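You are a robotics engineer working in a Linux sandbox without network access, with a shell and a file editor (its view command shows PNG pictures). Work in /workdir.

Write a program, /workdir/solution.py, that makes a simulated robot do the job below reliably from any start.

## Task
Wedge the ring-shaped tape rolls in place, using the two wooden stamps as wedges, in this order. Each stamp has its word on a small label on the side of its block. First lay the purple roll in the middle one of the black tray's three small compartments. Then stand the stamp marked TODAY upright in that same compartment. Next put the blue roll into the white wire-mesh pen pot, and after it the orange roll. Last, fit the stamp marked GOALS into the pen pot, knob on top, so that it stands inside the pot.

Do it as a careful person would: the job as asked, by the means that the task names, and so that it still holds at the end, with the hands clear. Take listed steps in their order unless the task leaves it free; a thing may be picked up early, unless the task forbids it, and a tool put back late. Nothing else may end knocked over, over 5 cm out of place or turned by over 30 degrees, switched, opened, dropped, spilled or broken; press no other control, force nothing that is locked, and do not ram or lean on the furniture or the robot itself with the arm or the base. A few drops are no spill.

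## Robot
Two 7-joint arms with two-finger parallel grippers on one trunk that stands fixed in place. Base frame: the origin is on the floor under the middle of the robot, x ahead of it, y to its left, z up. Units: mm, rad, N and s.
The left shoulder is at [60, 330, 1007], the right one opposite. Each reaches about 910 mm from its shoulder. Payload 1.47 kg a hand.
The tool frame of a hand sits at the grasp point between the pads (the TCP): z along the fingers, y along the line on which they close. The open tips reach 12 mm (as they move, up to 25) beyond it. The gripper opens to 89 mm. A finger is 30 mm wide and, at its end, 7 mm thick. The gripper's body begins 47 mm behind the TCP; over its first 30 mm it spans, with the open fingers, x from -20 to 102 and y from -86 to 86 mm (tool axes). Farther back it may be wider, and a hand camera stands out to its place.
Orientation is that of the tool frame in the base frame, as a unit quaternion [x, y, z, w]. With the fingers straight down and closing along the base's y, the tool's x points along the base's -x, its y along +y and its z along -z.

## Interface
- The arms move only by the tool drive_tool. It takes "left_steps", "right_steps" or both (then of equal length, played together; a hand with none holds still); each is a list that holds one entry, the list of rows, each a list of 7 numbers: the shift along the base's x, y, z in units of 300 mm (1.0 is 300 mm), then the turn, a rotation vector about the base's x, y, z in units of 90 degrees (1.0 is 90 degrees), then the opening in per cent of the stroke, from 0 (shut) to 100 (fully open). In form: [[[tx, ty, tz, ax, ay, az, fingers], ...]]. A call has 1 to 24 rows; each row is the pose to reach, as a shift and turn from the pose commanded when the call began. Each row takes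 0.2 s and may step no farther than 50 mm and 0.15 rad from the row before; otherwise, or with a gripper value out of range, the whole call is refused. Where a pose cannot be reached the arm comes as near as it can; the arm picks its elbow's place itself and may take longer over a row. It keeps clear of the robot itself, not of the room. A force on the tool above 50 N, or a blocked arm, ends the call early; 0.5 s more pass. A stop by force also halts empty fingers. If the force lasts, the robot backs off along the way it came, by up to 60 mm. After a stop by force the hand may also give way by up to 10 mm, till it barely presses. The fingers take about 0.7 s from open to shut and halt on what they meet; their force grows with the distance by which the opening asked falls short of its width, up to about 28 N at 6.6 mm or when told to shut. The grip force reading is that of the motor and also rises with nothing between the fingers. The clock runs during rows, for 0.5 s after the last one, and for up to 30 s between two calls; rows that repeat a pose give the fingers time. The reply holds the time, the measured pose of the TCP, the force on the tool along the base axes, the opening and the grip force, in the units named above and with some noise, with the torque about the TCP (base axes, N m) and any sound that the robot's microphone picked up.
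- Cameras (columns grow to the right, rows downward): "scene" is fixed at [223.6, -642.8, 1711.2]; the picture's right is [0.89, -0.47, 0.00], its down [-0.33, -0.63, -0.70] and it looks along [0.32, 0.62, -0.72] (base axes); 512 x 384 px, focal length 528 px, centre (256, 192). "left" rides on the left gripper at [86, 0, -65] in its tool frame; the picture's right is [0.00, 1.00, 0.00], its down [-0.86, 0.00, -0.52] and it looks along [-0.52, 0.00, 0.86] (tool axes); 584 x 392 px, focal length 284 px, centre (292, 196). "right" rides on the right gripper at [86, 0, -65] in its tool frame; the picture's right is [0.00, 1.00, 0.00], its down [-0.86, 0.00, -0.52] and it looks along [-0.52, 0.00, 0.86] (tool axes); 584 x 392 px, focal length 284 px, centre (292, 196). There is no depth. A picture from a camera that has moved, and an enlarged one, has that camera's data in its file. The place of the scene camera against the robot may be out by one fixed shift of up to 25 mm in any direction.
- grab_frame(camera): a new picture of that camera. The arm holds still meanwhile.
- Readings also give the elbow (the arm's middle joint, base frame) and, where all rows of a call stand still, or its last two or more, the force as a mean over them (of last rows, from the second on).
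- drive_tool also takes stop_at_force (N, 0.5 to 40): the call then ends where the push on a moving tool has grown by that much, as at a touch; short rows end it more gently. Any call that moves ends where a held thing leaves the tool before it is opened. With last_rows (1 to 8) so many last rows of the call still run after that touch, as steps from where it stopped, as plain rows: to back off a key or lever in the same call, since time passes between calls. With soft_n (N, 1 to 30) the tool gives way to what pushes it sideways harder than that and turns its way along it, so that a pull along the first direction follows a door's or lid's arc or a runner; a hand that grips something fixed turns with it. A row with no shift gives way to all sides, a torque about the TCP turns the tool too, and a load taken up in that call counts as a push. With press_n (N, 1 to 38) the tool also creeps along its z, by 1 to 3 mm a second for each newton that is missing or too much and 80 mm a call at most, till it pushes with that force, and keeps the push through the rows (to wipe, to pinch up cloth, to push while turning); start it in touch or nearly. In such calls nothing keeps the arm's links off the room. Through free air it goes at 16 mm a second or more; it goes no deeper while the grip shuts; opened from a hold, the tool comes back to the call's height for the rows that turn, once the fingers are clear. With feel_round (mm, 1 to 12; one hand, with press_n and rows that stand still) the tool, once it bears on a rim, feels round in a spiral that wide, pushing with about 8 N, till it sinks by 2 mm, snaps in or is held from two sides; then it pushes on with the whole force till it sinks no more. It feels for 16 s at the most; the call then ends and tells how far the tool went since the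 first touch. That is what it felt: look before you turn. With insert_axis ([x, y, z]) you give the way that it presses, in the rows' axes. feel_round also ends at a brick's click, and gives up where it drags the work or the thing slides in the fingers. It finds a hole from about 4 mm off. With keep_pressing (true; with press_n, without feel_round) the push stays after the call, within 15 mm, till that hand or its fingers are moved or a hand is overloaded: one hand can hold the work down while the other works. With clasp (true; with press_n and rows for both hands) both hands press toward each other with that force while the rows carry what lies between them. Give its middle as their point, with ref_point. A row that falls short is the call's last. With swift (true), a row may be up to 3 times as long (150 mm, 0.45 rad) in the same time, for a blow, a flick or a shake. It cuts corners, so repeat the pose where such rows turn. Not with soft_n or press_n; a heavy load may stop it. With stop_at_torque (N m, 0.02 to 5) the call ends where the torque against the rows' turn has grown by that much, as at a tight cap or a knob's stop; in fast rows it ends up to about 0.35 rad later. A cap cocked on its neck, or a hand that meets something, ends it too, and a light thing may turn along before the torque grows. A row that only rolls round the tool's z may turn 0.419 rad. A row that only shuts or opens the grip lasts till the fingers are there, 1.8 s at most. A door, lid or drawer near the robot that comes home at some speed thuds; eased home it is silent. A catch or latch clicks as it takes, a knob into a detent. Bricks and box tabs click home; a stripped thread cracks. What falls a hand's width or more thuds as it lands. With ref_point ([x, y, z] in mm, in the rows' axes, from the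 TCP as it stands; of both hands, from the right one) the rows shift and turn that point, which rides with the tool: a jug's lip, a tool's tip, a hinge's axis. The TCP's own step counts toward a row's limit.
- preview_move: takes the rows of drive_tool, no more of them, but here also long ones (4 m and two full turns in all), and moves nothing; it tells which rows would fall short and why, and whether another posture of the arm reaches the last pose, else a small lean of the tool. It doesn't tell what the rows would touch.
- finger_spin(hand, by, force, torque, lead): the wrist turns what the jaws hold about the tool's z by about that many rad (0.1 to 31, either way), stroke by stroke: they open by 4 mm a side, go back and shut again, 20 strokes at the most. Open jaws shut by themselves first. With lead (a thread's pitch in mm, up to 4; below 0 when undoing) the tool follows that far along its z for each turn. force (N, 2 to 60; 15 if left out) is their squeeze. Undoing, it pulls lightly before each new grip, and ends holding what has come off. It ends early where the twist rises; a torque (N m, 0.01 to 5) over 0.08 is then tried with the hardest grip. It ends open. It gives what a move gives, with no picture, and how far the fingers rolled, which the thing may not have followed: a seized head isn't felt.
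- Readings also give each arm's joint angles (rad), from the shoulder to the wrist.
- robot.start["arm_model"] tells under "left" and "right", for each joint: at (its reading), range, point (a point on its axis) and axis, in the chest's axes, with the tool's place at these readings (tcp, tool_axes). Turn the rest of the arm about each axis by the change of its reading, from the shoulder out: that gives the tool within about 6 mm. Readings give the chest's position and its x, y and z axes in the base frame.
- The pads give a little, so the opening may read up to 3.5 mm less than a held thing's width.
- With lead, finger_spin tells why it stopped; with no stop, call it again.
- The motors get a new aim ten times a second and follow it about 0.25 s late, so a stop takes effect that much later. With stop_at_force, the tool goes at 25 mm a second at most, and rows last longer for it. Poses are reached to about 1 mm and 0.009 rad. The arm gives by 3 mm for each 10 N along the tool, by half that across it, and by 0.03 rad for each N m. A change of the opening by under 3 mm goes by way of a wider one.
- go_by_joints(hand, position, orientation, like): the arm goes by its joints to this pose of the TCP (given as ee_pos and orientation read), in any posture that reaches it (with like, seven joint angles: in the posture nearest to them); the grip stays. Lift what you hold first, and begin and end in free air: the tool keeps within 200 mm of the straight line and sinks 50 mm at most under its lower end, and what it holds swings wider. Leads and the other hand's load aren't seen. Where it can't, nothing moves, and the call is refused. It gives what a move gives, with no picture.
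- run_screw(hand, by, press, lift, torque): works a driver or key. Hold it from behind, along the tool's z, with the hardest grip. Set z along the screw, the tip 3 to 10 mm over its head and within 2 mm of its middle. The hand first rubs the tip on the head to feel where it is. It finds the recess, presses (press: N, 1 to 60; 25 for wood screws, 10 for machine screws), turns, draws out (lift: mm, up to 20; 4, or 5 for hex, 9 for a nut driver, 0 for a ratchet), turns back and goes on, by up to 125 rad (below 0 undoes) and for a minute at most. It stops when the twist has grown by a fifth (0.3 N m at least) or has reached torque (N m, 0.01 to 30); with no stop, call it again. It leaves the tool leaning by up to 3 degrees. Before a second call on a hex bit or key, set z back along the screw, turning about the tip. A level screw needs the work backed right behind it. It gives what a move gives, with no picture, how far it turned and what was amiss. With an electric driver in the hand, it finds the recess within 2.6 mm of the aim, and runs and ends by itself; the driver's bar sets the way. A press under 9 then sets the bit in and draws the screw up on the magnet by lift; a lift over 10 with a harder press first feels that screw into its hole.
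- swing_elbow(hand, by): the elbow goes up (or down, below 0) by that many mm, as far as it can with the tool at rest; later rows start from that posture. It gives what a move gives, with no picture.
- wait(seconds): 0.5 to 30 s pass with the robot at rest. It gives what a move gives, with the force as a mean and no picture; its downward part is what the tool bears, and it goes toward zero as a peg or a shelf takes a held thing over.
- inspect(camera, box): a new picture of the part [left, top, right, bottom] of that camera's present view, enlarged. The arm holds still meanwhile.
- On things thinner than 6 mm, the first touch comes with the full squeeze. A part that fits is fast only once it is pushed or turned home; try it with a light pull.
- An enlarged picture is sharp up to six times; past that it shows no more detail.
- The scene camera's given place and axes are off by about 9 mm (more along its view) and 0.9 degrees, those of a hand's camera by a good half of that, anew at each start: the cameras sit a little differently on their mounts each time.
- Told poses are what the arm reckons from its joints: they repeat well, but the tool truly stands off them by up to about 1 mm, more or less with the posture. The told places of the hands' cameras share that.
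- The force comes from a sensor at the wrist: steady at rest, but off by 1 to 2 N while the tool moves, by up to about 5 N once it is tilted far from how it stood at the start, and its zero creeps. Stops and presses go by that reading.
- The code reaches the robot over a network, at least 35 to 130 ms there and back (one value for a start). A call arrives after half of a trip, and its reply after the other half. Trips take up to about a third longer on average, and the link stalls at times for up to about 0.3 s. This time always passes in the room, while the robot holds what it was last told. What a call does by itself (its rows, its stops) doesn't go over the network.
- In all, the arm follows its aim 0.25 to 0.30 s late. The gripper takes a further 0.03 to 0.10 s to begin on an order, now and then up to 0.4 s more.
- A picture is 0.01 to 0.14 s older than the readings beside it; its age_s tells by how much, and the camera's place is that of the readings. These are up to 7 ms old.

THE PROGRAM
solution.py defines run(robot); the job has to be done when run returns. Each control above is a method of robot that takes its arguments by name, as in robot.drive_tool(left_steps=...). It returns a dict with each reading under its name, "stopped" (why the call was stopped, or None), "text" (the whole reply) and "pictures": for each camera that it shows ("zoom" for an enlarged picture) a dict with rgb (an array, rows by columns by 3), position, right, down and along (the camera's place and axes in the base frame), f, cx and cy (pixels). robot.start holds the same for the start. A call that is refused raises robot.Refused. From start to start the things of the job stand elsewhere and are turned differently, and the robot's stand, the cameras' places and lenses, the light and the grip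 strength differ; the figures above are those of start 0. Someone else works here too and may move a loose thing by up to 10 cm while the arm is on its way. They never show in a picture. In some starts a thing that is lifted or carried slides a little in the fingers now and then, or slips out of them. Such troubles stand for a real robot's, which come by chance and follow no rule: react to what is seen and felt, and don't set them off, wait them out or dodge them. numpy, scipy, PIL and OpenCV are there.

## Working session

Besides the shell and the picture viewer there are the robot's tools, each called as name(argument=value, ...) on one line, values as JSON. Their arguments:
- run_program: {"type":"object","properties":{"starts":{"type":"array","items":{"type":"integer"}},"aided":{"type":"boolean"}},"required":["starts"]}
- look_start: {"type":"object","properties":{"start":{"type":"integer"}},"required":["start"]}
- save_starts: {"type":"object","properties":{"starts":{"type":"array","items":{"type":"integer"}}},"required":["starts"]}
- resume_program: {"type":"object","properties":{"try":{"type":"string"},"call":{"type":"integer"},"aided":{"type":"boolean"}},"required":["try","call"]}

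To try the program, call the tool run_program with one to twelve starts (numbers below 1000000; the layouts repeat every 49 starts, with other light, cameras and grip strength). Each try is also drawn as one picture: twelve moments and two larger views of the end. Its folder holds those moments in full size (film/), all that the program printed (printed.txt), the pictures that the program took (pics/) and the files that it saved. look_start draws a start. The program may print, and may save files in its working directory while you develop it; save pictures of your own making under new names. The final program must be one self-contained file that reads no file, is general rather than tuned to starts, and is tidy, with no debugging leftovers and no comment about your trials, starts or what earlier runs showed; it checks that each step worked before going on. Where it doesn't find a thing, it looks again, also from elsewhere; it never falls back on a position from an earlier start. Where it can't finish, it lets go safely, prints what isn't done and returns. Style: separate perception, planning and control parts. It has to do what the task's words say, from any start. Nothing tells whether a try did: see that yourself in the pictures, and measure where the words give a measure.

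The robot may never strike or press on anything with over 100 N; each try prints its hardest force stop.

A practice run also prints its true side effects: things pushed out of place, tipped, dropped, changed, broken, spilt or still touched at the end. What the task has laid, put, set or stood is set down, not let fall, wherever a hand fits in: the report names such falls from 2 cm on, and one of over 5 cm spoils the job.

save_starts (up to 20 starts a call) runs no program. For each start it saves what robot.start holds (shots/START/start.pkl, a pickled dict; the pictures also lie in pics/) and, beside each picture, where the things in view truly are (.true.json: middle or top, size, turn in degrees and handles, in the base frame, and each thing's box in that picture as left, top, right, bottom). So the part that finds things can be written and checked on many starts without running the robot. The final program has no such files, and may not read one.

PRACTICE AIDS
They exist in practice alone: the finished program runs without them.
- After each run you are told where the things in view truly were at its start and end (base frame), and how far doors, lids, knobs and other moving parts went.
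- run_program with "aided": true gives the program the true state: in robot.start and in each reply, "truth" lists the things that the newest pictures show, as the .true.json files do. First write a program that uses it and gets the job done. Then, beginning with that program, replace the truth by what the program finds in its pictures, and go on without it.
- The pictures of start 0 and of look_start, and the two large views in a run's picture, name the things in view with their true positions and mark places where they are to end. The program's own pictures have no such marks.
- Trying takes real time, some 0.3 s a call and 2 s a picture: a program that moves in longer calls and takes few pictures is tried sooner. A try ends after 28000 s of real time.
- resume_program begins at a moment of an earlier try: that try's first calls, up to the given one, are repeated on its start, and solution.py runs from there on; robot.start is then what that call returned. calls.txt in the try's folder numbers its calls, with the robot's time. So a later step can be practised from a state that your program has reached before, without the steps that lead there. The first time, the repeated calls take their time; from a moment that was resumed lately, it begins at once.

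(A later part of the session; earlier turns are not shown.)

```bash
cd /workdir && cat dev/p0_head.py dev/p1_view.py dev/p2_shapes.py
```

```text
"""Wedge three tape rolls in place with two stamps.

The program has three parts: perception (cameras, models of the things and their
fitting), planning (reach, clearance, grasps, viewpoints) and control (motions,
skills and the job).  Lengths are in mm; a pose is a 4 x 4 matrix in the base frame.
"""
import itertools
from dataclasses import dataclass

import cv2
import numpy as np
from scipy import ndimage
from scipy.spatial import ConvexHull
from scipy.spatial.transform import Rotation

# ======================================================================================
# Shapes and poses
# ======================================================================================

HANDS = ("left", "right")
UP = np.array([0.0, 0.0, 1.0])
DESK_HEIGHT = 750.0                                  # usual height; it is measured anyway
DESK_AREA = ((180.0, -820.0), (1080.0, 760.0))       # the part of the room that is searched
FULL_OPENING = 88.9


def pose(position=(0.0, 0.0, 0.0), rotation=None):
    result = np.eye(4)
    result[:3, 3] = position
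    if rotation is not None:
        result[:3, :3] = rotation
    return result


def turn(rotation_vector):
    """Rotation matrix of a rotation vector (rad)."""
    return cv2.Rodrigues(np.asarray(rotation_vector, float))[0]


def turn_between(first, second):
    """Rotation vector that takes the first pose's axes to the second's."""
    return Rotation.from_matrix(second[:3, :3] @ first[:3, :3].T).as_rotvec()


def yawed(degrees):
    return turn(UP * np.radians(degrees))


def hand_axes(yaw, lean):
    """Tool axes with the camera's side toward yaw and the fingers leaning that way (degrees)."""
    return yawed(yaw) @ turn([0.0, -np.radians(lean), 0.0]) @ np.diag([1.0, -1.0, -1.0])


def inverse(frame):
    return pose(-frame[:3, :3].T @ frame[:3, 3], frame[:3, :3].T)


def apply(frame, points):
    return np.asarray(points, float) @ frame[:3, :3].T + frame[:3, 3]


def shifted(frames, shift):
    result = np.array(frames, float)
    result[..., :3, 3] += shift
    return result


def unit(vectors):
    return vectors / np.maximum(np.linalg.norm(vectors, axis=-1, keepdims=True), 1e-9)


def heading(vector):
    return float(np.degrees(np.arctan2(vector[1], vector[0])))


def wrapped(degrees, period=360.0):
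    return (degrees + period / 2) % period - period / 2


def tilt(frame):
    """Angle in degrees between a pose's z axis and the vertical."""
    return float(np.degrees(np.arccos(np.clip(frame[2, 2], -1.0, 1.0))))


def distance(first, second):
    """Level distance between two poses."""
    return float(np.linalg.norm(first[:2, 3] - second[:2, 3]))


def spun(frame, step=15.0):
    """A pose in all its turns about its own z axis."""
    return np.array([frame @ pose(rotation=yawed(yaw)) for yaw in np.arange(0.0, 360.0, step)])


def square_around(point, half):
    return point[:2] - half, point[:2] + half


def circle(radius, height, count):
    angles = np.linspace(0.0, 2 * np.pi, count, endpoint=False)
    return np.stack([radius * np.cos(angles), radius * np.sin(angles), np.full(count, height)], 1)


def box_corners(low, high):
    return np.array(list(itertools.product(*zip(low, high))), float)


def box_wires(low, high, spacing):
    """Points along the twelve edges of a box."""
    ticks = [np.linspace(a, b, int(np.ceil((b - a) / spacing)) + 1) for a, b in zip(low, high)]
    points = np.array(list(itertools.product(*ticks)))
    return points[((points == low) | (points == high)).sum(1) >= 2]


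def fingertip(opening):
    """How far the tips reach beyond the TCP: the fingers swing forward as they close."""
    return np.sqrt(55.0 ** 2 - (opening / 2 - 9.0) ** 2) - 29.9


def finger_boxes(opening):
    """Plate, taper, backing, knuckle and links of both fingers as (low, high) in the tool frame."""
    tip, pad = fingertip(opening), opening / 2
    parts = ((15.0, 0.0, 7.5, 0.0, 46.0), (8.5, 7.5, 10.5, 6.0, 12.0), (8.5, 7.5, 13.5, 12.0, 40.0),
             (13.0, 2.0, 20.0, 38.0, 56.0), (13.0, 0.0, 33.0, 52.0, 70.0), (8.0, 20.0, 46.0, 66.0, 100.0))
    return [((-half, min(side * (pad + near), side * (pad + far)), tip - back),
             (half, max(side * (pad + near), side * (pad + far)), tip - front))
            for side in (-1, 1) for half, near, far, front, back in parts]


# ======================================================================================
# Perception: pictures and cameras
# ======================================================================================

CHANNELS = np.array([[0.33, 0.34, 0.33], [1.3, -1.3, 0.0], [0.0, 1.3, -1.3]], np.float32)   # brightness, two hues


class Camera:
    """A hand camera: its told seat on the tool, the measured error of that, and its colour cast."""

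    def __init__(self, picture, tool):
        axes = np.stack([picture["right"], picture["down"], picture["along"]], 1)
        self.seat = inverse(tool) @ pose(picture["position"], Rotation.from_matrix(axes).as_matrix())
        self.size = np.array(np.shape(picture["rgb"])[1::-1])
        self.mount = np.eye(4)
        self.cast = np.zeros(3, np.float32)


class View:
    """One picture of a hand camera, with the pose and opening of that hand."""

    def __init__(self, picture, camera, tool, opening):
        self.camera, self.tool, self.opening, self.told = camera, tool, opening, tool @ camera.seat
        self.colour = cv2.GaussianBlur(np.asarray(picture["rgb"], np.float32) + 12.0, (0, 0), 0.7)
        self.glare = (self.colour.max(2) > 262.0).astype(np.uint8)   # overexposed: the hue is not to be trusted
        self.focal = float(picture["f"])
        self.centre = np.array([picture["cx"], picture["cy"]], float) - 0.5
        self.size = np.array(self.colour.shape[1::-1])
        self.align()

    def align(self):
        """Take over the camera's present mount, and mark the fingers as blocking the view."""
        frame = self.told @ self.camera.mount
        self.eye, self.axes = frame[:3, 3], frame[:3, :3]
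        self.clear = np.ones(self.colour.shape[:2], np.uint8)
        for low, high in finger_boxes(self.opening):
            self.clear[self.outline_mask(apply(self.tool, box_corners(np.subtract(low, 1.0), np.add(high, 1.0)))) > 0] = 0

    def outline_mask(self, points):
        """The pixels that the convex body spanned by these points covers."""
        mask = np.zeros(self.clear.shape, np.uint8)
        pixels = self.project(points)
        pixels = pixels[np.abs(pixels).max(1) < 2e4]
        if len(pixels) > 2:
            cv2.fillConvexPoly(mask, cv2.convexHull(np.round(pixels).astype(np.int32)), 1)
        return mask

    def silhouette(self, thing):
        return np.max([self.outline_mask(solid) for solid in thing.solids()], 0)

    def project(self, points):
        local = (np.asarray(points, float) - self.eye) @ self.axes
        depth = local[..., 2:]
        return np.where(depth > 5.0, self.centre + self.focal * local[..., :2] / np.maximum(depth, 5.0), -1e5)

    def sample(self, image, pixels, interpolation=cv2.INTER_LINEAR):
        """Values of an image at any array of pixels; zero outside the picture."""
        flat = pixels.reshape(-1, 2).astype(np.float32)
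        padded = np.zeros((-(-max(len(flat), 1) // 1024) * 1024, 2), np.float32)
        padded[:len(flat)] = flat
        values = cv2.remap(image, padded.reshape(-1, 1024, 2), None, interpolation)
        return values.reshape(len(padded), -1)[:len(flat)].reshape(pixels.shape[:-1] + image.shape[2:])

    def tints(self, pixels):
        """Log brightness and two log hues at these pixels, without the camera's cast."""
        return np.log(np.maximum(self.sample(self.colour, pixels), 12.0)) @ CHANNELS.T - self.camera.cast

    def all_tints(self):
        return self.tints(np.dstack(np.meshgrid(*map(np.arange, self.size))))

    def unblocked(self, pixels):
        inside = ((pixels >= 1) & (pixels <= self.size - 2)).all(-1)
        return inside & (self.sample(self.clear, pixels, cv2.INTER_NEAREST) > 0)

    def sees(self, points):
        return self.unblocked(self.project(points))

    def plan_view(self, grid, height):
        """Tints on a level plane as seen from straight above, and where they are known."""
        pixels = self.project(grid.points(height))
        return self.tints(pixels), self.unblocked(pixels)


class Grid:
    """Square cells over a level rectangle; rows run along x and columns along y."""

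    def __init__(self, low, high, cell):
        self.low, self.cell = np.array(low, float), cell
        self.shape = tuple(np.ceil((np.array(high) - self.low) / cell).astype(int) + 1)

    def place(self, index):
        return self.low + np.asarray(index) * self.cell

    def index(self, points):
        cells = np.round((np.asarray(points)[..., :2] - self.low) / self.cell).astype(int)
        return np.clip(cells[..., 0], 0, self.shape[0] - 1), np.clip(cells[..., 1], 0, self.shape[1] - 1)

    def points(self, height):
        places = self.place(np.moveaxis(np.indices(self.shape), 0, -1))
        return np.dstack([places, np.full(self.shape, height)])


# ======================================================================================
# Perception: models of the things
# ======================================================================================
# A model has its origin at the middle of its underside.  It offers
#   edges(eye)  rows of (point, tangent, cue); a signed cue is read along (line of sight x tangent)
#   pattern     level edges by which it is searched for, at each of its yaws
#   swatch      points that show its colour
#   solids      convex bodies that hide what lies behind them
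#   prisms      upright bodies to keep clear of: (x, y, half x, half y, corner radius, wall, top)
# Those that are carried, and so may fall, also offer
#   flesh       points spread through their coloured material
#   lying       their pose when they have toppled on a level floor
#   pinches()   other places to hold them than the usual one: (width, closing axes, points between the pads)

ANY_STEP, BRIGHT_LINE, DARK_INSIDE, GREY_INSIDE = range(4)
SOLID = np.inf                                       # the wall of a prism that is not hollow


def edge_rows(points, tangents, cue=ANY_STEP):
    return np.column_stack([points, np.broadcast_to(tangents, points.shape), np.full(len(points), cue)])


def line_edge(start, end, spacing, cue=ANY_STEP):
    start, end = np.array(start, float), np.array(end, float)
    count = max(2, int(np.linalg.norm(end - start) / spacing))
    return edge_rows(start + np.outer((np.arange(count) + 0.5) / count, end - start), unit(end - start), cue)


def circle_edge(radius, height, count):
    points = circle(radius, height, count)
    return edge_rows(points, unit(np.cross(UP, points)))


def rectangle_edge(half, height, corner, spacing, cue=ANY_STEP):
    """The four sides of a level rectangle without its corners."""
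    (x, y), (u, v) = half, np.subtract(half, corner)
    sides = (((-u, -y), (u, -y)), ((x, -v), (x, v)), ((u, y), (-u, y)), ((-x, v), (-x, -v)))
    return np.vstack([line_edge((*start, height), (*end, height), spacing, cue) for start, end in sides])


def facing(edges, eye):
    """Which points of an upright round wall are turned toward the eye."""
    return np.sum(edges[:, :2] * (eye[:2] - edges[:, :2]), 1) > 0


class Fingers:
    """The outline of both fingers, in the tool frame."""

    PLATE, BACKING, PAD, TIP = (14.6, 7.6), (7.5, 14.0), (15.2, 0.1, -0.4), -1.05

    def __init__(self, opening):
        tip, pad, rows = fingertip(opening) + self.TIP, opening / 2, []
        (plate_x, plate_y), (back_x, back_y), (pad_x, pad_y, pad_z) = self.PLATE, self.BACKING, self.PAD
        lines = (((back_x, back_y, -36), (back_x, back_y, -18)), ((plate_x, plate_y, -12), (plate_x, plate_y, -3)),
                 ((plate_x, plate_y - 1, 0), (plate_x, 3, 0)), ((10, pad_y, -pad_z), (-10, pad_y, -pad_z)),
                 ((-pad_x, pad_y, -7), (-pad_x, pad_y, -34)))
        for side in (-1, 1):
            for ends in lines:
                start, end = (np.add(ends, [0, pad, tip]) * [1, side, 1])[::side]
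                rows.append(line_edge(start, end, 1.0 if abs(start[1] - end[1]) > 0 else 2.0, DARK_INSIDE))
        self.rows = np.vstack(rows)

    def edges(self, eye):
        return self.rows


class Roll:
    """A tape roll on a white core."""

    RADIUS, CORE = 21.0, 15.3

    def __init__(self, height):
        self.height, self.width = height, 2 * self.RADIUS
        self.middle = UP * height / 2
        self.pattern = np.vstack([circle_edge(self.RADIUS, height, 64), circle_edge(self.CORE, height, 64)])
        self.yaws = (0.0,)
        self.lying = pose((0.0, height / 2, self.RADIUS), turn([np.pi / 2, 0.0, 0.0]))
        self.flesh = np.vstack([circle(19.3, z, 16) for z in (1.5, height - 1.5)])
        self.swatch = circle(18.9, height, 24)
        self.solids = [np.vstack([circle(self.RADIUS, z, 16) for z in (0.0, height)])]
        self.prisms = [(0.0, 0.0, 0.0, 0.0, self.RADIUS, SOLID, height)]

    def edges(self, eye):
        near, far = (self.height, 0.0) if eye[2] > self.height / 2 else (0.0, self.height)
        foot = circle_edge(self.RADIUS, far, 40)
        return np.vstack([circle_edge(self.RADIUS, near, 40), circle_edge(self.CORE, near, 32), foot[facing(foot, eye)]])

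    def pinches(self, upward):
        return [(self.height, [UP], [self.middle + 15.0 * unit(upward * [1.0, 1.0, 0.0])])]


class Pot:
    """The wire-mesh pen pot."""

    RADIUS, INNER, HEIGHT, FLOOR = 41.0, 35.5, 98.4, 4.0
    RIM, RIM_HEIGHT, RIM_WIRE, FOOT = 39.5, 96.9, 1.45, 40.4

    def __init__(self):
        self.middle = UP * self.HEIGHT / 2
        self.pattern, self.yaws = circle_edge(self.RIM, self.RIM_HEIGHT, 128), (0.0,)
        self.swatch = circle(self.RIM, self.RIM_HEIGHT, 24)
        self.solids = [np.vstack([circle(self.RADIUS, z, 24) for z in (0.0, self.HEIGHT)])]
        self.prisms = [(0.0, 0.0, 0.0, 0.0, self.RADIUS, self.RADIUS - self.INNER, self.HEIGHT)]

    def edges(self, eye):
        rim, foot = circle_edge(self.RIM, self.RIM_HEIGHT, 60), circle_edge(self.FOOT, 0.5, 48)
        across = self.RIM_WIRE * unit(np.cross(rim[:, :3] - eye, rim[:, 3:6]))
        return np.vstack([edge_rows(rim[:, :3] + side * across, rim[:, 3:6]) for side in (-1, 1)]
                         + [foot[facing(foot, eye)]])


class Tray:
    """The tray: two long compartments and, along its -y side, three small ones."""

    HALF, HEIGHT, FLOOR, LIP, OUTER_WALL = (150.0, 120.0), 35.0, 4.0, 33.0, 9.2
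    LONG_WALLS, CROSS_WALL, WALL_HEIGHT, HALF_WALL = (-35.1, 42.5), 47.0, 30.8, 1.25
    CELL = np.array([0.0, -73.6, FLOOR])             # middle of the middle small compartment
    CELL_END = CROSS_WALL - HALF_WALL                # from there to either of its ends
    MIDDLES = np.array([(-94.5, -73.6), (0.0, -73.6), (94.5, -73.6), (0.0, 3.7), (0.0, 77.3)])     # of all compartments

    def __init__(self):
        (x, y), z = self.HALF, self.WALL_HEIGHT
        self.middle = UP * self.HEIGHT / 2
        self.pattern = np.vstack(
            [rectangle_edge(self.HALF, self.LIP, 14.0, 8.0, GREY_INSIDE)]
            + [line_edge((14 - x, at, z), (x - 14, at, z), 6.0, BRIGHT_LINE) for at in self.LONG_WALLS]
            + [line_edge((at, self.LONG_WALLS[0] - 5, z), (at, 14 - y, z), 2.5, BRIGHT_LINE)
               for at in (-self.CROSS_WALL, self.CROSS_WALL)])
        self.yaws = np.arange(0.0, 360.0, 3.0)
        self.swatch = circle(90.0, 20.0, 24)
        self.solids = [box_corners((-x, -y, 0.0), (x, y, self.HEIGHT))]
        self.prisms = ([(0.0, 0.0, x, y, 0.0, self.OUTER_WALL, self.HEIGHT), (0.0, 0.0, x, y, 0.0, SOLID, self.FLOOR)]
                       + [(0.0, at, x, self.HALF_WALL, 0.0, SOLID, z) for at in self.LONG_WALLS]
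                       + [(at, self.CELL[1], self.HALF_WALL, 38.0, 0.0, SOLID, z)
                          for at in (-self.CROSS_WALL, self.CROSS_WALL)])

    def edges(self, eye):
        return self.pattern


class Stamp:
    """A wooden stamp: a block with a pear-shaped knob."""

    HALF = np.array([31.0, 15.2])
    FOOT, SHOULDER, HEIGHT = 3.0, 16.0, 78.0         # the block lies between foot and shoulder
    KNOB, KNOB_RADIUS = 60.8, 15.9
    NECK, NECK_RADIUS = 32.0, 8.0

    def __init__(self):
        self.height, self.width = self.HEIGHT, 31.0
        self.middle = UP * self.KNOB
        heights = np.linspace(self.SHOULDER, self.KNOB, 9)
        self.balls = np.column_stack([heights, np.interp(heights, (self.NECK, self.KNOB),
                                                         (self.NECK_RADIUS, self.KNOB_RADIUS))])
        self.pattern = rectangle_edge(self.HALF, self.SHOULDER, 1.5, 1.5)
        self.yaws = np.arange(0.0, 180.0, 7.5)
        self.lying = pose((0.0, 35.0, self.HALF[1]), turn([np.pi / 2, 0.0, 0.0]))
        self.flesh = np.vstack([box_wires((-28.5, -13.0, 5.0), (28.5, 13.0, 14.0), 30.0), circle(5.0, self.NECK, 3),
                                circle(13.5, self.KNOB, 8), circle(6.0, self.KNOB + 12.0, 4)])
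        self.swatch = np.vstack([circle(7.0, self.KNOB, 12), circle(2.0, 40.0, 4),
                                 box_corners((-26, -9, self.SHOULDER), (26, 9, self.SHOULDER))])
        head = [circle(self.KNOB_RADIUS * np.cos(a), self.KNOB + self.KNOB_RADIUS * np.sin(a), 12)
                for a in np.radians((-30, 0, 35, 70))]
        self.solids = [box_corners((*-self.HALF, 0.0), (*self.HALF, self.SHOULDER)),
                       np.vstack(head + [circle(self.NECK_RADIUS, self.NECK, 12)]),
                       np.vstack([circle(self.NECK_RADIUS, z, 12) for z in (self.SHOULDER, self.NECK)])]
        self.prisms = [(0.0, 0.0, *self.HALF, 0.0, SOLID, self.SHOULDER),
                       (0.0, 0.0, 0.0, 0.0, self.KNOB_RADIUS, SOLID, self.HEIGHT)]

    def edges(self, eye):
        block = self.block_edges(eye)
        sight = unit(eye - block[:, :3])
        to_ball = np.outer(self.balls[:, 0], UP) - block[:, None, :3]
        along = np.maximum(np.einsum("nbi,ni->nb", to_ball, sight), 0.0)
        gap = np.linalg.norm(to_ball - along[..., None] * sight[:, None], axis=2)
        return np.vstack([block[(gap > self.balls[:, 1] + 1.0).all(1)], self.knob_edge(eye)])

    def block_edges(self, eye):
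        """The block's edges that part a face turned to the eye from one turned away."""
        low, high = np.array([*-self.HALF, self.FOOT]), np.array([*self.HALF, self.SHOULDER])
        bounds, seen, rows = (low, high), (eye < low, eye > high), [np.zeros((0, 7))]
        for axis, first, second in itertools.product(range(3), (0, 1), (0, 1)):
            i, j = (axis + 1) % 3, (axis + 2) % 3
            if seen[first][i] != seen[second][j]:
                start, end = low + 2.5, high - 2.5
                start[i] = end[i] = bounds[first][i] + (0.3 - 0.6 * first)
                start[j] = end[j] = bounds[second][j] + (0.3 - 0.6 * second)
                rows.append(line_edge(start, end, 2.5))
        return np.vstack(rows)

    def knob_edge(self, eye):
        """The outline of the knob's round head."""
        to_eye = eye - self.middle
        ratio, sight = self.KNOB_RADIUS / np.linalg.norm(to_eye), unit(to_eye)
        first = unit(np.cross(sight, np.eye(3)[np.argmin(np.abs(sight))]))
        around = circle(1.0, 0.0, 40) @ np.array([first, np.cross(sight, first), sight])
        normals = around * np.sqrt(max(1 - ratio ** 2, 0.0)) + sight * ratio
        rows = edge_rows(self.middle + self.KNOB_RADIUS * normals, np.cross(sight, around))
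        return rows[normals[:, 2] > -0.25]

    def pinches(self, upward):
        """The knob from any side, and the block across its width, its length or its thickness."""
        (x, y), z = self.HALF, (self.FOOT + self.SHOULDER) / 2
        level = unit(np.cross(upward, UP))
        return [(self.width, circle(1.0, 0.0, 24)[:12] @ [level, np.cross(upward, level), upward], [self.middle]),
                (2 * y, [(0, 1, 0)], [(along, 0, z) for along in (5 - x, 0, x - 5)]),
                (2 * x, [(1, 0, 0)], [(0, across, z) for across in (5 - y, 0, y - 5)]),
                (self.SHOULDER, [UP], [(along, across, self.SHOULDER / 2) for along in (-22, 0, 22) for across in (-y, y)])]


SHAPES = {"tray": Tray(), "pot": Pot(), "purple": Roll(20.0), "blue": Roll(15.0), "orange": Roll(10.0),
          "stamp": Stamp()}


@dataclass(eq=False)
class Thing:
    kind: str
    pose: np.ndarray

    @property
    def shape(self):
        return SHAPES[self.kind]

    @property
    def middle(self):
        return apply(self.pose, self.shape.middle)

    @property
    def lowest(self):
        return np.vstack(self.solids())[:, 2].min()

    def solids(self):
        return [apply(self.pose, solid) for solid in self.shape.solids]

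    def gaps(self, points):
        """About how far points are outside the thing; negative inside it."""
        sides = [ConvexHull(solid).equations for solid in self.solids()]
        return np.min([(points @ planes[:, :3].T + planes[:, 3]).max(-1) for planes in sides], 0)

    def guises(self):
        """The poses that the thing can equally be said to have."""
        if not isinstance(self.shape, Roll):
            return self.pose[None]
        flipped = self.pose @ pose(UP * self.shape.height, turn([np.pi, 0.0, 0.0]))
        return np.concatenate([spun(frame) for frame in (self.pose, flipped) if tilt(frame) < 120.0])
```

```bash
cd /workdir && cat dev/p3_fit.py && sed -n 1,250p dev/p4_find.py
```

```text
# ======================================================================================
# Perception: fitting models to the edges in pictures
# ======================================================================================

EDGE_STRENGTH = 0.035                                # relative change of colour per pixel that counts as an edge

# How far a pose may stray from its first guess: shift in mm, then turn in rad.
STANDING = np.array([30.0, 30.0, 0.01, 1e-4, 1e-4, 0.5])
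LOOSE = np.array([30.0, 30.0, 3.0, 0.08, 0.08, 0.5])
TUMBLED = np.array([30.0, 30.0, 30.0, 0.5, 0.5, 0.5])
UNMOVED = np.array([0.25, 0.25, 0.01, 1e-4, 1e-4, 0.004])
GRIPPED = np.array([1.0, 0.3, 2.0, 0.01, 0.03, 0.02])    # along the pads, across them, and upward
MOUNT_SPREAD = np.array([4.0, 4.0, 7.0, 0.01, 0.01, 0.01])


class EdgeSearch:
    """The strength of a picture's edges along short lines across a model's edges."""

    STEP = 0.5

    def __init__(self, view, shape, frame, reach):
        rows = shape.edges(apply(inverse(frame), view.eye))
        points, tangents = apply(frame, rows[:, :3]), rows[:, 3:6] @ frame[:3, :3].T
        pixels = view.project(points)
        along = unit(view.project(points + tangents) - pixels)
        across = along[:, ::-1] * [-1.0, 1.0]
        if isinstance(shape, Fingers):
            keep = ((pixels > 4) & (pixels < view.size - 5)).all(1)
        else:
            keep = view.unblocked(pixels + 2 * across) & view.unblocked(pixels - 2 * across)
        self.sector = np.round(np.arctan2(rows[keep, 4], rows[keep, 3]) / (np.pi / 4)).astype(int) % 4
        self.points, pixels, along, across = points[keep], pixels[keep], along[keep], across[keep]
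        local = (self.points - view.eye) @ view.axes
        slope = np.column_stack([across, -np.sum(across * local[:, :2], 1) / local[:, 2]])
        self.gradient = (slope * view.focal / local[:, 2:]) @ view.axes.T      # pixels per mm
        self.reach = np.clip(reach * np.linalg.norm(self.gradient, axis=1), 1.5, 30.0)
        count = int((self.reach.max(initial=0.0) + 1.0) / self.STEP)
        self.offsets = np.arange(-count, count + 1) * self.STEP
        self.strength, self.certainty = self.measure(view, pixels, along, across, rows[keep, 6])

    def measure(self, view, pixels, along, across, cues):
        offsets = np.arange(-(len(self.offsets) // 2) - 4, len(self.offsets) // 2 + 5) * self.STEP
        lines = pixels[:, None] + offsets[:, None] * across[:, None]
        strips = np.stack([view.sample(view.colour, lines + side * along[:, None]) for side in (-1.2, 0.0, 1.2)])
        strips = (strips / np.maximum(strips.mean((0, 2), keepdims=True), 12.0)) @ CHANNELS.T
        colours, askew = strips.mean(0), np.linalg.norm(strips[2] - strips[0], axis=2)[:, 4:-4] / 2.4
        step = (colours[:, 5:-3] - colours[:, 3:-5]) / (2 * self.STEP)
        any_step = np.linalg.norm(step, axis=2)
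        line = (colours[:, 4:-4, 0] - (colours[:, 8:, 0] + colours[:, :-8, 0]) / 2) / 2
        warmer = step[..., 1] + step[..., 2]
        by_cue = np.stack([any_step, line, step[..., 0], np.where(warmer > 0, np.minimum(any_step, 2 * warmer), 0.0)])
        inside = ((lines[:, 4:-4] > 2) & (lines[:, 4:-4] < view.size - 3)).all(-1)
        strength = np.maximum(by_cue[cues.astype(int), np.arange(len(cues))], 0.0) * inside
        return strength, strength ** 2 / (strength ** 2 + (2 * askew) ** 2 + EDGE_STRENGTH ** 2)

    def nearest_edges(self):
        """For each point, the offset in pixels of the edge that suits it best, and a weight of 0 to 1."""
        before, middle, after = self.strength[:, :-2], self.strength[:, 1:-1], self.strength[:, 2:]
        offsets = self.offsets[1:-1]
        peaks = (middle >= before) & (middle > after) & (np.abs(offsets) <= self.reach[:, None])
        certainty = peaks * self.certainty[:, 1:-1]
        merit = certainty * middle / (middle + 3 * EDGE_STRENGTH) * np.exp(-(offsets / self.reach[:, None]) ** 2)
        best = np.arange(len(merit)), merit.argmax(1) if merit.size else np.zeros(0, int)
        bend = np.maximum(2 * middle[best] - before[best] - after[best], 1e-9)
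        offset = offsets[best[1]] + self.STEP * np.clip((after[best] - before[best]) / (2 * bend), -0.5, 0.5)
        return offset, certainty[best]

    def equations(self, pivot):
        """Weighted rows and right sides for a small motion of the model about the pivot."""
        offset, weight = self.nearest_edges()
        weight = np.sqrt(weight / (1 + (offset / (0.4 * self.reach)) ** 2))
        rows = np.hstack([self.gradient, np.cross(self.points - pivot, self.gradient)])
        return rows * weight[:, None], offset * weight


def moved(frame, twist):
    return pose(frame[:3, 3] + twist[:3], turn(twist[3:]) @ frame[:3, :3])


def twist_between(first, second):
    return np.r_[second[:3, 3] - first[:3, 3], turn_between(first, second)]


def edge_support(shape, frame, views):
    """How well the pictures bear out a model's edges in all their directions, from 0 to 1."""
    found, count = np.zeros(4), np.zeros(4)
    for view in views:
        search = EdgeSearch(view, shape, frame, 1.5)
        offset, certainty = search.nearest_edges()
        found += np.bincount(search.sector, certainty * np.exp(-(offset / (0.7 * search.reach)) ** 4), 4)
        count += np.bincount(search.sector, minlength=4)
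    if count.sum() < 20:
        return 0.0
    return float(np.exp(np.average(np.log((found + 0.5) / (count + 2.0)), weights=np.sqrt(count))))


def fit_pose(shape, guess, views, spread=STANDING, axes=np.eye(3), reaches=(5.0, 4.0, 3.0, 2.0, 1.5, 1.0, 1.0)):
    """The pose near the guess at which the model's edges lie on those of the pictures."""
    to_middle, stiffness = pose(shape.middle), np.kron(np.eye(2), axes.T) / spread[:, None]
    middle = guess @ to_middle
    for reach in reaches:
        rows, sides = [stiffness], [stiffness @ twist_between(middle, guess @ to_middle)]
        for view in views:
            row, side = EdgeSearch(view, shape, middle @ inverse(to_middle), reach).equations(middle[:3, 3])
            rows.append(row)
            sides.append(side)
        middle = moved(middle, np.linalg.lstsq(np.vstack(rows), np.concatenate(sides), rcond=None)[0])
    return middle @ inverse(to_middle)


def calibrate(views, things, reaches):
    """Fit the cameras' mounts and the poses of things that stand on the desk together, in place.

    The fingers serve as gauges.  All things share one height.
    """
    cameras = list(dict.fromkeys(view.camera for view in views))
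    guesses, first = [thing.pose for thing in things], 6 * len(cameras)
    spread = np.concatenate([MOUNT_SPREAD] * len(cameras) + [STANDING] * len(things) + [[20.0]])
    for reach in reaches:
        strayed = ([twist_between(camera.mount, np.eye(4)) for camera in cameras]
                   + [twist_between(thing.pose, guess) * [1, 1, 0, 1, 1, 1] for thing, guess in zip(things, guesses)])
        normal, side = np.diag(1 / spread ** 2), np.concatenate(strayed + [[0.0]]) / spread ** 2
        for view in views:
            at = 6 * cameras.index(view.camera)
            for k, (shape, frame) in enumerate([(thing.shape, thing.pose) for thing in things]
                                               + [(Fingers(view.opening), view.tool)]):
                search = EdgeSearch(view, shape, frame, reach)
                own, offsets = search.equations(frame[:3, 3])
                rows = np.zeros((len(offsets), len(spread)))
                rows[:, at:at + 6] = -search.equations(view.eye)[0] @ np.kron(np.eye(2), view.told[:3, :3])
                if k < len(things):
                    rows[:, first + 6 * k:first + 6 * k + 6], rows[:, -1] = own, own[:, 2]
                normal += rows.T @ rows
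                side += rows.T @ offsets
        step = np.linalg.solve(normal, side)
        twists = step[:-1].reshape(-1, 6)
        for camera, twist in zip(cameras, twists):
            camera.mount = moved(camera.mount, twist)
        for thing, twist in zip(things, twists[len(cameras):]):
            thing.pose = shifted(moved(thing.pose, twist), UP * step[-1])
        for view in views:
            view.align()


def calibrate_on_fingers(views):
    """A first measure of one camera's mount from the fingers alone, begun anew until their outline fits."""
    camera, tries = views[0].camera, []

    def remount(mount):
        camera.mount = mount
        for view in views:
            view.align()

    for shift in sorted(itertools.product((0.0, -8.0, 8.0), (0.0, -8.0, 8.0), (0.0, -13.0, 13.0)), key=np.count_nonzero):
        remount(pose(shift))
        calibrate(views, [], (12, 12, 9, 7, 5, 4, 3, 2, 1.5, 1, 1))
        tries.append((np.mean([edge_support(Fingers(view.opening), view.tool, [view]) for view in views]), camera.mount))
        if tries[-1][0] > 0.76:
            break
    remount(max(tries, key=lambda entry: entry[0])[1])


# ======================================================================================
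# Perception: finding the things
# ======================================================================================

# Ranges of the hue in degrees and of the saturation, against a neutral grey.
COLOURS = {"purple": ((-103, -35), (0.1, 2.0)), "blue": ((-160, -103), (0.07, 2.0)), "orange": ((10, 66), (0.13, 2.0)),
           "stamp": ((45, 105), (0.2, 2.0)), "rubber": ((-8, 26), (0.5, 2.0)), "desk": ((20, 50), (0.2, 0.6)),
           "pot": ((-180, 180), (0.0, 0.25)), "tray": ((-180, 180), (0.0, 0.4))}
HINT, SEEN, PLAIN, CERTAIN = 0.15, 0.38, 0.55, 0.7   # degrees of edge support


def edge_directions(views, grid, level):
    """Edge normals on a level plane, averaged over the views, as cosine and sine of twice their angle."""
    total, count = np.zeros(grid.shape + (2,), np.float32), np.zeros(grid.shape, np.float32)
    points = grid.points(level)
    for view in views:
        pixels = view.project(points)
        known = cv2.erode(view.unblocked(pixels).astype(np.uint8), np.ones((3, 3), np.uint8))
        left, top, width, height = cv2.boundingRect(known)
        if width:
            part = np.s_[top:top + height, left:left + width]
            tints = view.tints(pixels[part])
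            x, y = (cv2.Sobel(tints, cv2.CV_32F, *order, scale=0.125) for order in ((0, 1), (1, 0)))
            xx, yy, xy = (np.einsum("ijk,ijk->ij", a, b) for a, b in ((x, x), (y, y), (x, y)))
            total[part] += np.dstack([xx - yy, 2 * xy]) * (known[part] / (xx + yy + 2 * EDGE_STRENGTH ** 2))[..., None]
            count += known
    return cv2.GaussianBlur(total / np.maximum(count, 1.0)[..., None], (0, 0), 0.8)


def pattern_matches(shape, views, area, floor):
    """The places and yaws on a level floor that best match a shape's pattern of edges, as (score, pose)."""
    grid, pattern = Grid(*area, 2.0), shape.pattern
    half = int(np.linalg.norm(pattern[:, :2], axis=1).max() / grid.cell) + 2
    padded = Grid(grid.low - half * grid.cell, grid.place(np.add(grid.shape, half - 1.5)), grid.cell)
    directions = edge_directions(views, padded, floor + pattern[:, 2].mean())
    best, best_yaw = np.full(grid.shape, -1.0, np.float32), np.zeros(grid.shape)
    for yaw in shape.yaws:
        points, tangents = pattern[:, :3] @ yawed(yaw).T, pattern[:, 3:6] @ yawed(yaw).T
        angles = 2 * np.arctan2(tangents[:, 0], -tangents[:, 1])
        template = np.zeros((2 * half + 1, 2 * half + 1, 2), np.float32)
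        np.add.at(template, tuple(np.round(points[:, :2] / grid.cell + half).astype(int).T),
                  np.stack([np.cos(angles), np.sin(angles)], 1) / len(points))
        score = cv2.matchTemplate(directions, template, cv2.TM_CCORR)
        best_yaw[score > best] = yaw
        best = np.maximum(best, score)
    peaks = np.argwhere((best > 0.1) & (best == ndimage.maximum_filter(best, 12)))
    peaks = peaks[np.argsort(-best[tuple(peaks.T)])[:150]]
    return [(best[tuple(peak)], pose((*grid.place(peak), floor), yawed(best_yaw[tuple(peak)]))) for peak in peaks]


def tint_of(thing, views):
    """The median tint of a thing, or None if the views do not tell it."""
    points, samples = apply(thing.pose, thing.shape.swatch), []
    for view in views:
        pixels = view.project(points)
        samples.extend(view.tints(pixels)[view.unblocked(pixels) & (view.sample(view.glare, pixels) == 0)])
    return np.median(samples, 0) if len(samples) >= 8 else None


def is_colour(kind, tints):
    hues, saturations = COLOURS[kind]
    hue, saturation = np.degrees(np.arctan2(tints[..., 2], tints[..., 1])), np.hypot(tints[..., 1], tints[..., 2])
    return (hues[0] <= hue) & (hue <= hues[1]) & (saturations[0] <= saturation) & (saturation <= saturations[1])


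def has_its_colour(thing, views):
    tint = tint_of(thing, views)
    return tint is None or bool(is_colour(thing.kind, tint))


def refit(thing, views, spread=STANDING):
    """The thing as the views show it near its present pose, and how surely they do."""
    views = [view for view in views if view.sees(apply(thing.pose, thing.shape.swatch)).any()]
    fitted = Thing(thing.kind, fit_pose(thing.shape, thing.pose, views, spread))
    return fitted, edge_support(fitted.shape, fitted.pose, views) * has_its_colour(fitted, views)


def surest(found):
    """The things of these (merit, thing) pairs in the order of merit, each one only once."""
    things = []
    for _, thing in sorted(found, key=lambda entry: -entry[0]):
        if all(np.linalg.norm(thing.middle - other.middle) > 28.0 for other in things):
            things.append(thing)
    return things


def find_standing(kind, views, area, floor, allowed=lambda thing: True, least=SEEN):
    """The things of one kind that stand upright on a level floor within a rectangle."""
    shape, found = SHAPES[kind], []
    guesses = ((score, Thing(kind, frame)) for score, frame in pattern_matches(shape, views, area, floor))
    likely = ((score, guess) for score, guess in guesses if allowed(guess) and has_its_colour(guess, views))
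    for score, guess in itertools.islice(likely, 6):
        thing, support = refit(guess, views)
        if support >= least and allowed(thing):
            found.append((support * np.sqrt(score), thing))
    return surest(found)


def likeness_picture(kind, view):
    """For each pixel, how far it has one kind's colours and stands out from its surroundings and from the wood."""
    tints = view.all_tints()
    around = cv2.medianBlur(np.clip(view.colour - 12.0, 0, 255).astype(np.uint8), 121) + 12.0
    contrast, wood = tints + view.camera.cast - np.log(around) @ CHANNELS.T, tints[is_colour("desk", tints)]
    standing_out = np.linalg.norm(contrast, axis=2)
    if kind in ("purple", "blue"):
        standing_out = 1.6 * np.hypot(tints[..., 1], tints[..., 2])
    elif kind == "orange" and len(wood) > 20000:
        against_desk = np.maximum(tints - np.median(wood, 0), [0.0, -np.inf, -np.inf]) * [0.8, 1.5, 1.5]
        standing_out = np.minimum(standing_out, np.linalg.norm(against_desk, axis=2))
    likeness = is_colour(kind, tints) * np.clip(standing_out / 0.2 - 0.5, 0.0, 1.0) * (view.colour.min(2) < 245.0)
    likeness = likeness.astype(np.float32)
    if kind == "stamp":
        # The rubber is red, and the label is a bright gap in the wood.
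        likeness = np.maximum(likeness, is_colour("rubber", tints))
        gaps = cv2.morphologyEx(likeness, cv2.MORPH_CLOSE, cv2.getStructuringElement(cv2.MORPH_ELLIPSE, (19, 19)))
        likeness = np.maximum(likeness, gaps * (contrast[..., 0] > 0.2))
    return cv2.GaussianBlur(likeness * view.clear, (0, 0), 1.2)


class ColourHull:
    """How far each point in space looks like one kind of thing in all views."""

    def __init__(self, kind, views, desk, twins):
        self.kind, self.shape, self.floor = kind, SHAPES[kind], desk.height
        backdrop = desk.grid.points(desk.height)[desk.inland > -40.0]
        self.pictures = [(view, likeness_picture(kind, view) * view.outline_mask(backdrop)) for view in views]
        for (view, picture), twin in itertools.product(self.pictures, twins):
            picture[cv2.dilate(view.silhouette(twin), np.ones((5, 5), np.uint8)) > 0] *= 0.4

    def at(self, points):
        total, count = 0.0, 0
        for view, picture in self.pictures:
            pixels = view.project(points)
            total, count = total + view.sample(picture, pixels), count + view.unblocked(pixels)
        return (total / np.maximum(count, 2.5)) ** 2 * (points[..., 2] > self.floor - 1.0)

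    def patches(self, area, count):
        """The middles of the fullest patches over a rectangle; the higher up, the less a patch counts."""
        grid, levels = Grid(*area, 6.0), self.floor + np.arange(3.0, 120.0, 6.0)
        fullness = ndimage.uniform_filter(np.dstack([self.at(grid.points(level)) for level in levels]), 6)
        fullness *= np.exp((self.floor - levels) / 120.0)
        peaks = np.argwhere((fullness > 0.03) & (fullness == ndimage.maximum_filter(fullness, 11)))
        return [np.r_[grid.place(peak[:2]), levels[peak[2]]]
                for peak in peaks[np.argsort(-fullness[tuple(peaks.T)])[:count]]]

    def fillings(self, patch, count):
        """The thing in the poses that fill a patch best: random ones, improved step by step."""
        chance, flesh = np.random.default_rng(0), self.shape.flesh - self.shape.flesh.mean(0)
        places, turns = chance.normal(patch, 12.0, (count, 1, 3)), Rotation.random(count, chance).as_matrix()[:, None]
        for stride in np.geomspace(10.0, 1.5, 12):
            changes = chance.normal(0.0, stride, (count, 24, 6)) * (np.arange(24) > 0)[:, None]
            places = places + changes[..., :3]
            turns = Rotation.from_rotvec(changes[..., 3:].reshape(-1, 3) / 22.0).as_matrix().reshape(count, 24, 3, 3) @ turns
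            scores = self.at(flesh @ turns.swapaxes(2, 3) + places[:, :, None]).mean(2)
            best = np.arange(count)[:, None], scores.argmax(1)[:, None]
            places, turns = places[best], turns[best]
        return [Thing(self.kind, pose(places[k, 0], turns[k, 0]) @ pose(-self.shape.flesh.mean(0)))
                for k in np.argsort(-scores.max(1))]

    def agreement(self, thing):
        """How fully a thing lies in the hull and covers the colour that is seen around it, from 0 to 1."""
        covered, around = 0.0, 1.0
        for view, picture in self.pictures:
            outline = view.silhouette(thing)
            covered += picture[outline > 0].sum()
            around += picture[cv2.dilate(outline, np.ones((25, 25), np.uint8)) > 0].sum()
        return np.sqrt(self.at(apply(thing.pose, self.shape.flesh)).mean()) * covered / around


def views_of(thing, views):
    """The views that show most of a thing."""
    points = apply(thing.pose, np.vstack([thing.shape.swatch, *thing.shape.solids]))
    return [view for view in views if view.sees(points).mean() > 0.6]


def find_tumbled(hull, area, allowed):
    """The things of a hull's kind that lie within a rectangle in any pose, also on or against something else."""
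    found = []
    for patch in hull.patches(area, 3):
        views = [view for view, _ in hull.pictures if view.sees(patch[None])[0]]
        for guess in sorted(filter(allowed, hull.fillings(patch, 120)[:60]), key=hull.agreement)[-12:]:
            thing = Thing(guess.kind, fit_pose(guess.shape, guess.pose, views, TUMBLED))
            if allowed(thing) and thing.lowest > hull.floor - 5.0:
                found.append((edge_support(thing.shape, thing.pose, views) * hull.agreement(thing), thing))
    return surest(found)


def fit_held(thing, view):
    """The pose of a held thing and how sure it is: as it was, unless the picture shows that it has slid or swung."""
    closing, to_middle, tints = view.tool[:3, 1], pose(thing.shape.middle), view.all_tints()
    ahead, wood = unit(np.cross(closing, UP)), is_colour("stamp", tints) | is_colour("rubber", tints) | (view.glare > 0)
    axes = np.stack([ahead, closing, np.cross(ahead, closing)], 1)

    def rated(frame):
        sureness, twist = edge_support(thing.shape, frame, [view]), twist_between(thing.pose @ to_middle, frame @ to_middle)
        if thing.kind == "stamp":
            covered = view.silhouette(Thing(thing.kind, frame)) * view.clear > 0
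            sureness *= min(wood[covered].sum() / (0.68 * covered.sum() + 1.0), 1.0) ** 2
        doubt = 0.06 + 0.004 * np.linalg.norm(twist[:3]) + 0.5 * min(np.linalg.norm(twist[3:]), 0.3)
        return max(sureness, 0.25) if frame is thing.pose else sureness - doubt, frame, sureness

    best = rated(thing.pose)
    changes = list(itertools.product(range(-12, 17, 4), range(-12, 13, 4), (0.0, -0.13, 0.13, -0.3, 0.3)))
    if thing.kind == "stamp":
        changes += itertools.product((0, 4), (0,), wrapped(np.arange(0.4, 5.9, 0.11), 2 * np.pi))
    for drop, aside, swing in sorted(changes, key=lambda change: np.linalg.norm(np.multiply(change, (1, 1, 60)))):
        guess = moved(thing.pose @ to_middle, np.r_[ahead * aside - UP * drop, closing * swing]) @ inverse(to_middle)
        frame = fit_pose(thing.shape, guess, [view], GRIPPED, axes, (3.0, 2.5, 2.0, 1.5, 1.0, 1.0))
        best = max(best, rated(frame), key=lambda entry: entry[0])
        if best[0] >= 0.62 or best[2] >= 0.75:
            break
    return best[1:]


# ======================================================================================
# Perception: the stamps' labels
# ======================================================================================

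WORDS = ("TODAY", "GOALS")
LABEL_PIXEL = 0.25


def word_picture(word):
    """A word as it is printed on a label: narrow bold capitals, 19 mm by 6.5 mm."""
    paper = np.zeros((120, 400), np.uint8)
    cv2.putText(paper, word, (20, 95), cv2.FONT_HERSHEY_SIMPLEX, 3.0, 255, 13, cv2.LINE_AA)
    left, top, width, height = cv2.boundingRect(paper)
    size = round(19.0 / LABEL_PIXEL), round(6.5 / LABEL_PIXEL)
    ink = cv2.resize(paper[top:top + height, left:left + width], size, interpolation=cv2.INTER_AREA)
    return -cv2.GaussianBlur(np.pad(ink, 3).astype(np.float32), (0, 0), 1.0)


def label_frame(stamp, side):
    """The middle of one long side of a stamp's block: x to the reader's right, y into the wood, z up."""
    return stamp.pose @ pose(rotation=yawed(90.0 + 90.0 * side)) @ pose((0.0, -Stamp.HALF[1], 9.5))


def label_picture(view, frame):
    x, z = np.meshgrid(np.arange(-14.0, 14.0, LABEL_PIXEL), np.arange(7.5, -7.5, -LABEL_PIXEL))
    return view.sample(view.colour, view.project(apply(frame, np.dstack([x, 0 * x, z])))).mean(2)


def read_label(view, frame):
    """The word on a side of a stamp, or None if it shows none clearly."""
    picture = label_picture(view, frame)
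    scores = [cv2.matchTemplate(picture, word_picture(word), cv2.TM_CCOEFF_NORMED).max() for word in WORDS]
    return WORDS[int(np.argmax(scores))] if max(scores) > 0.5 and np.ptp(scores) > 0.08 else None
```

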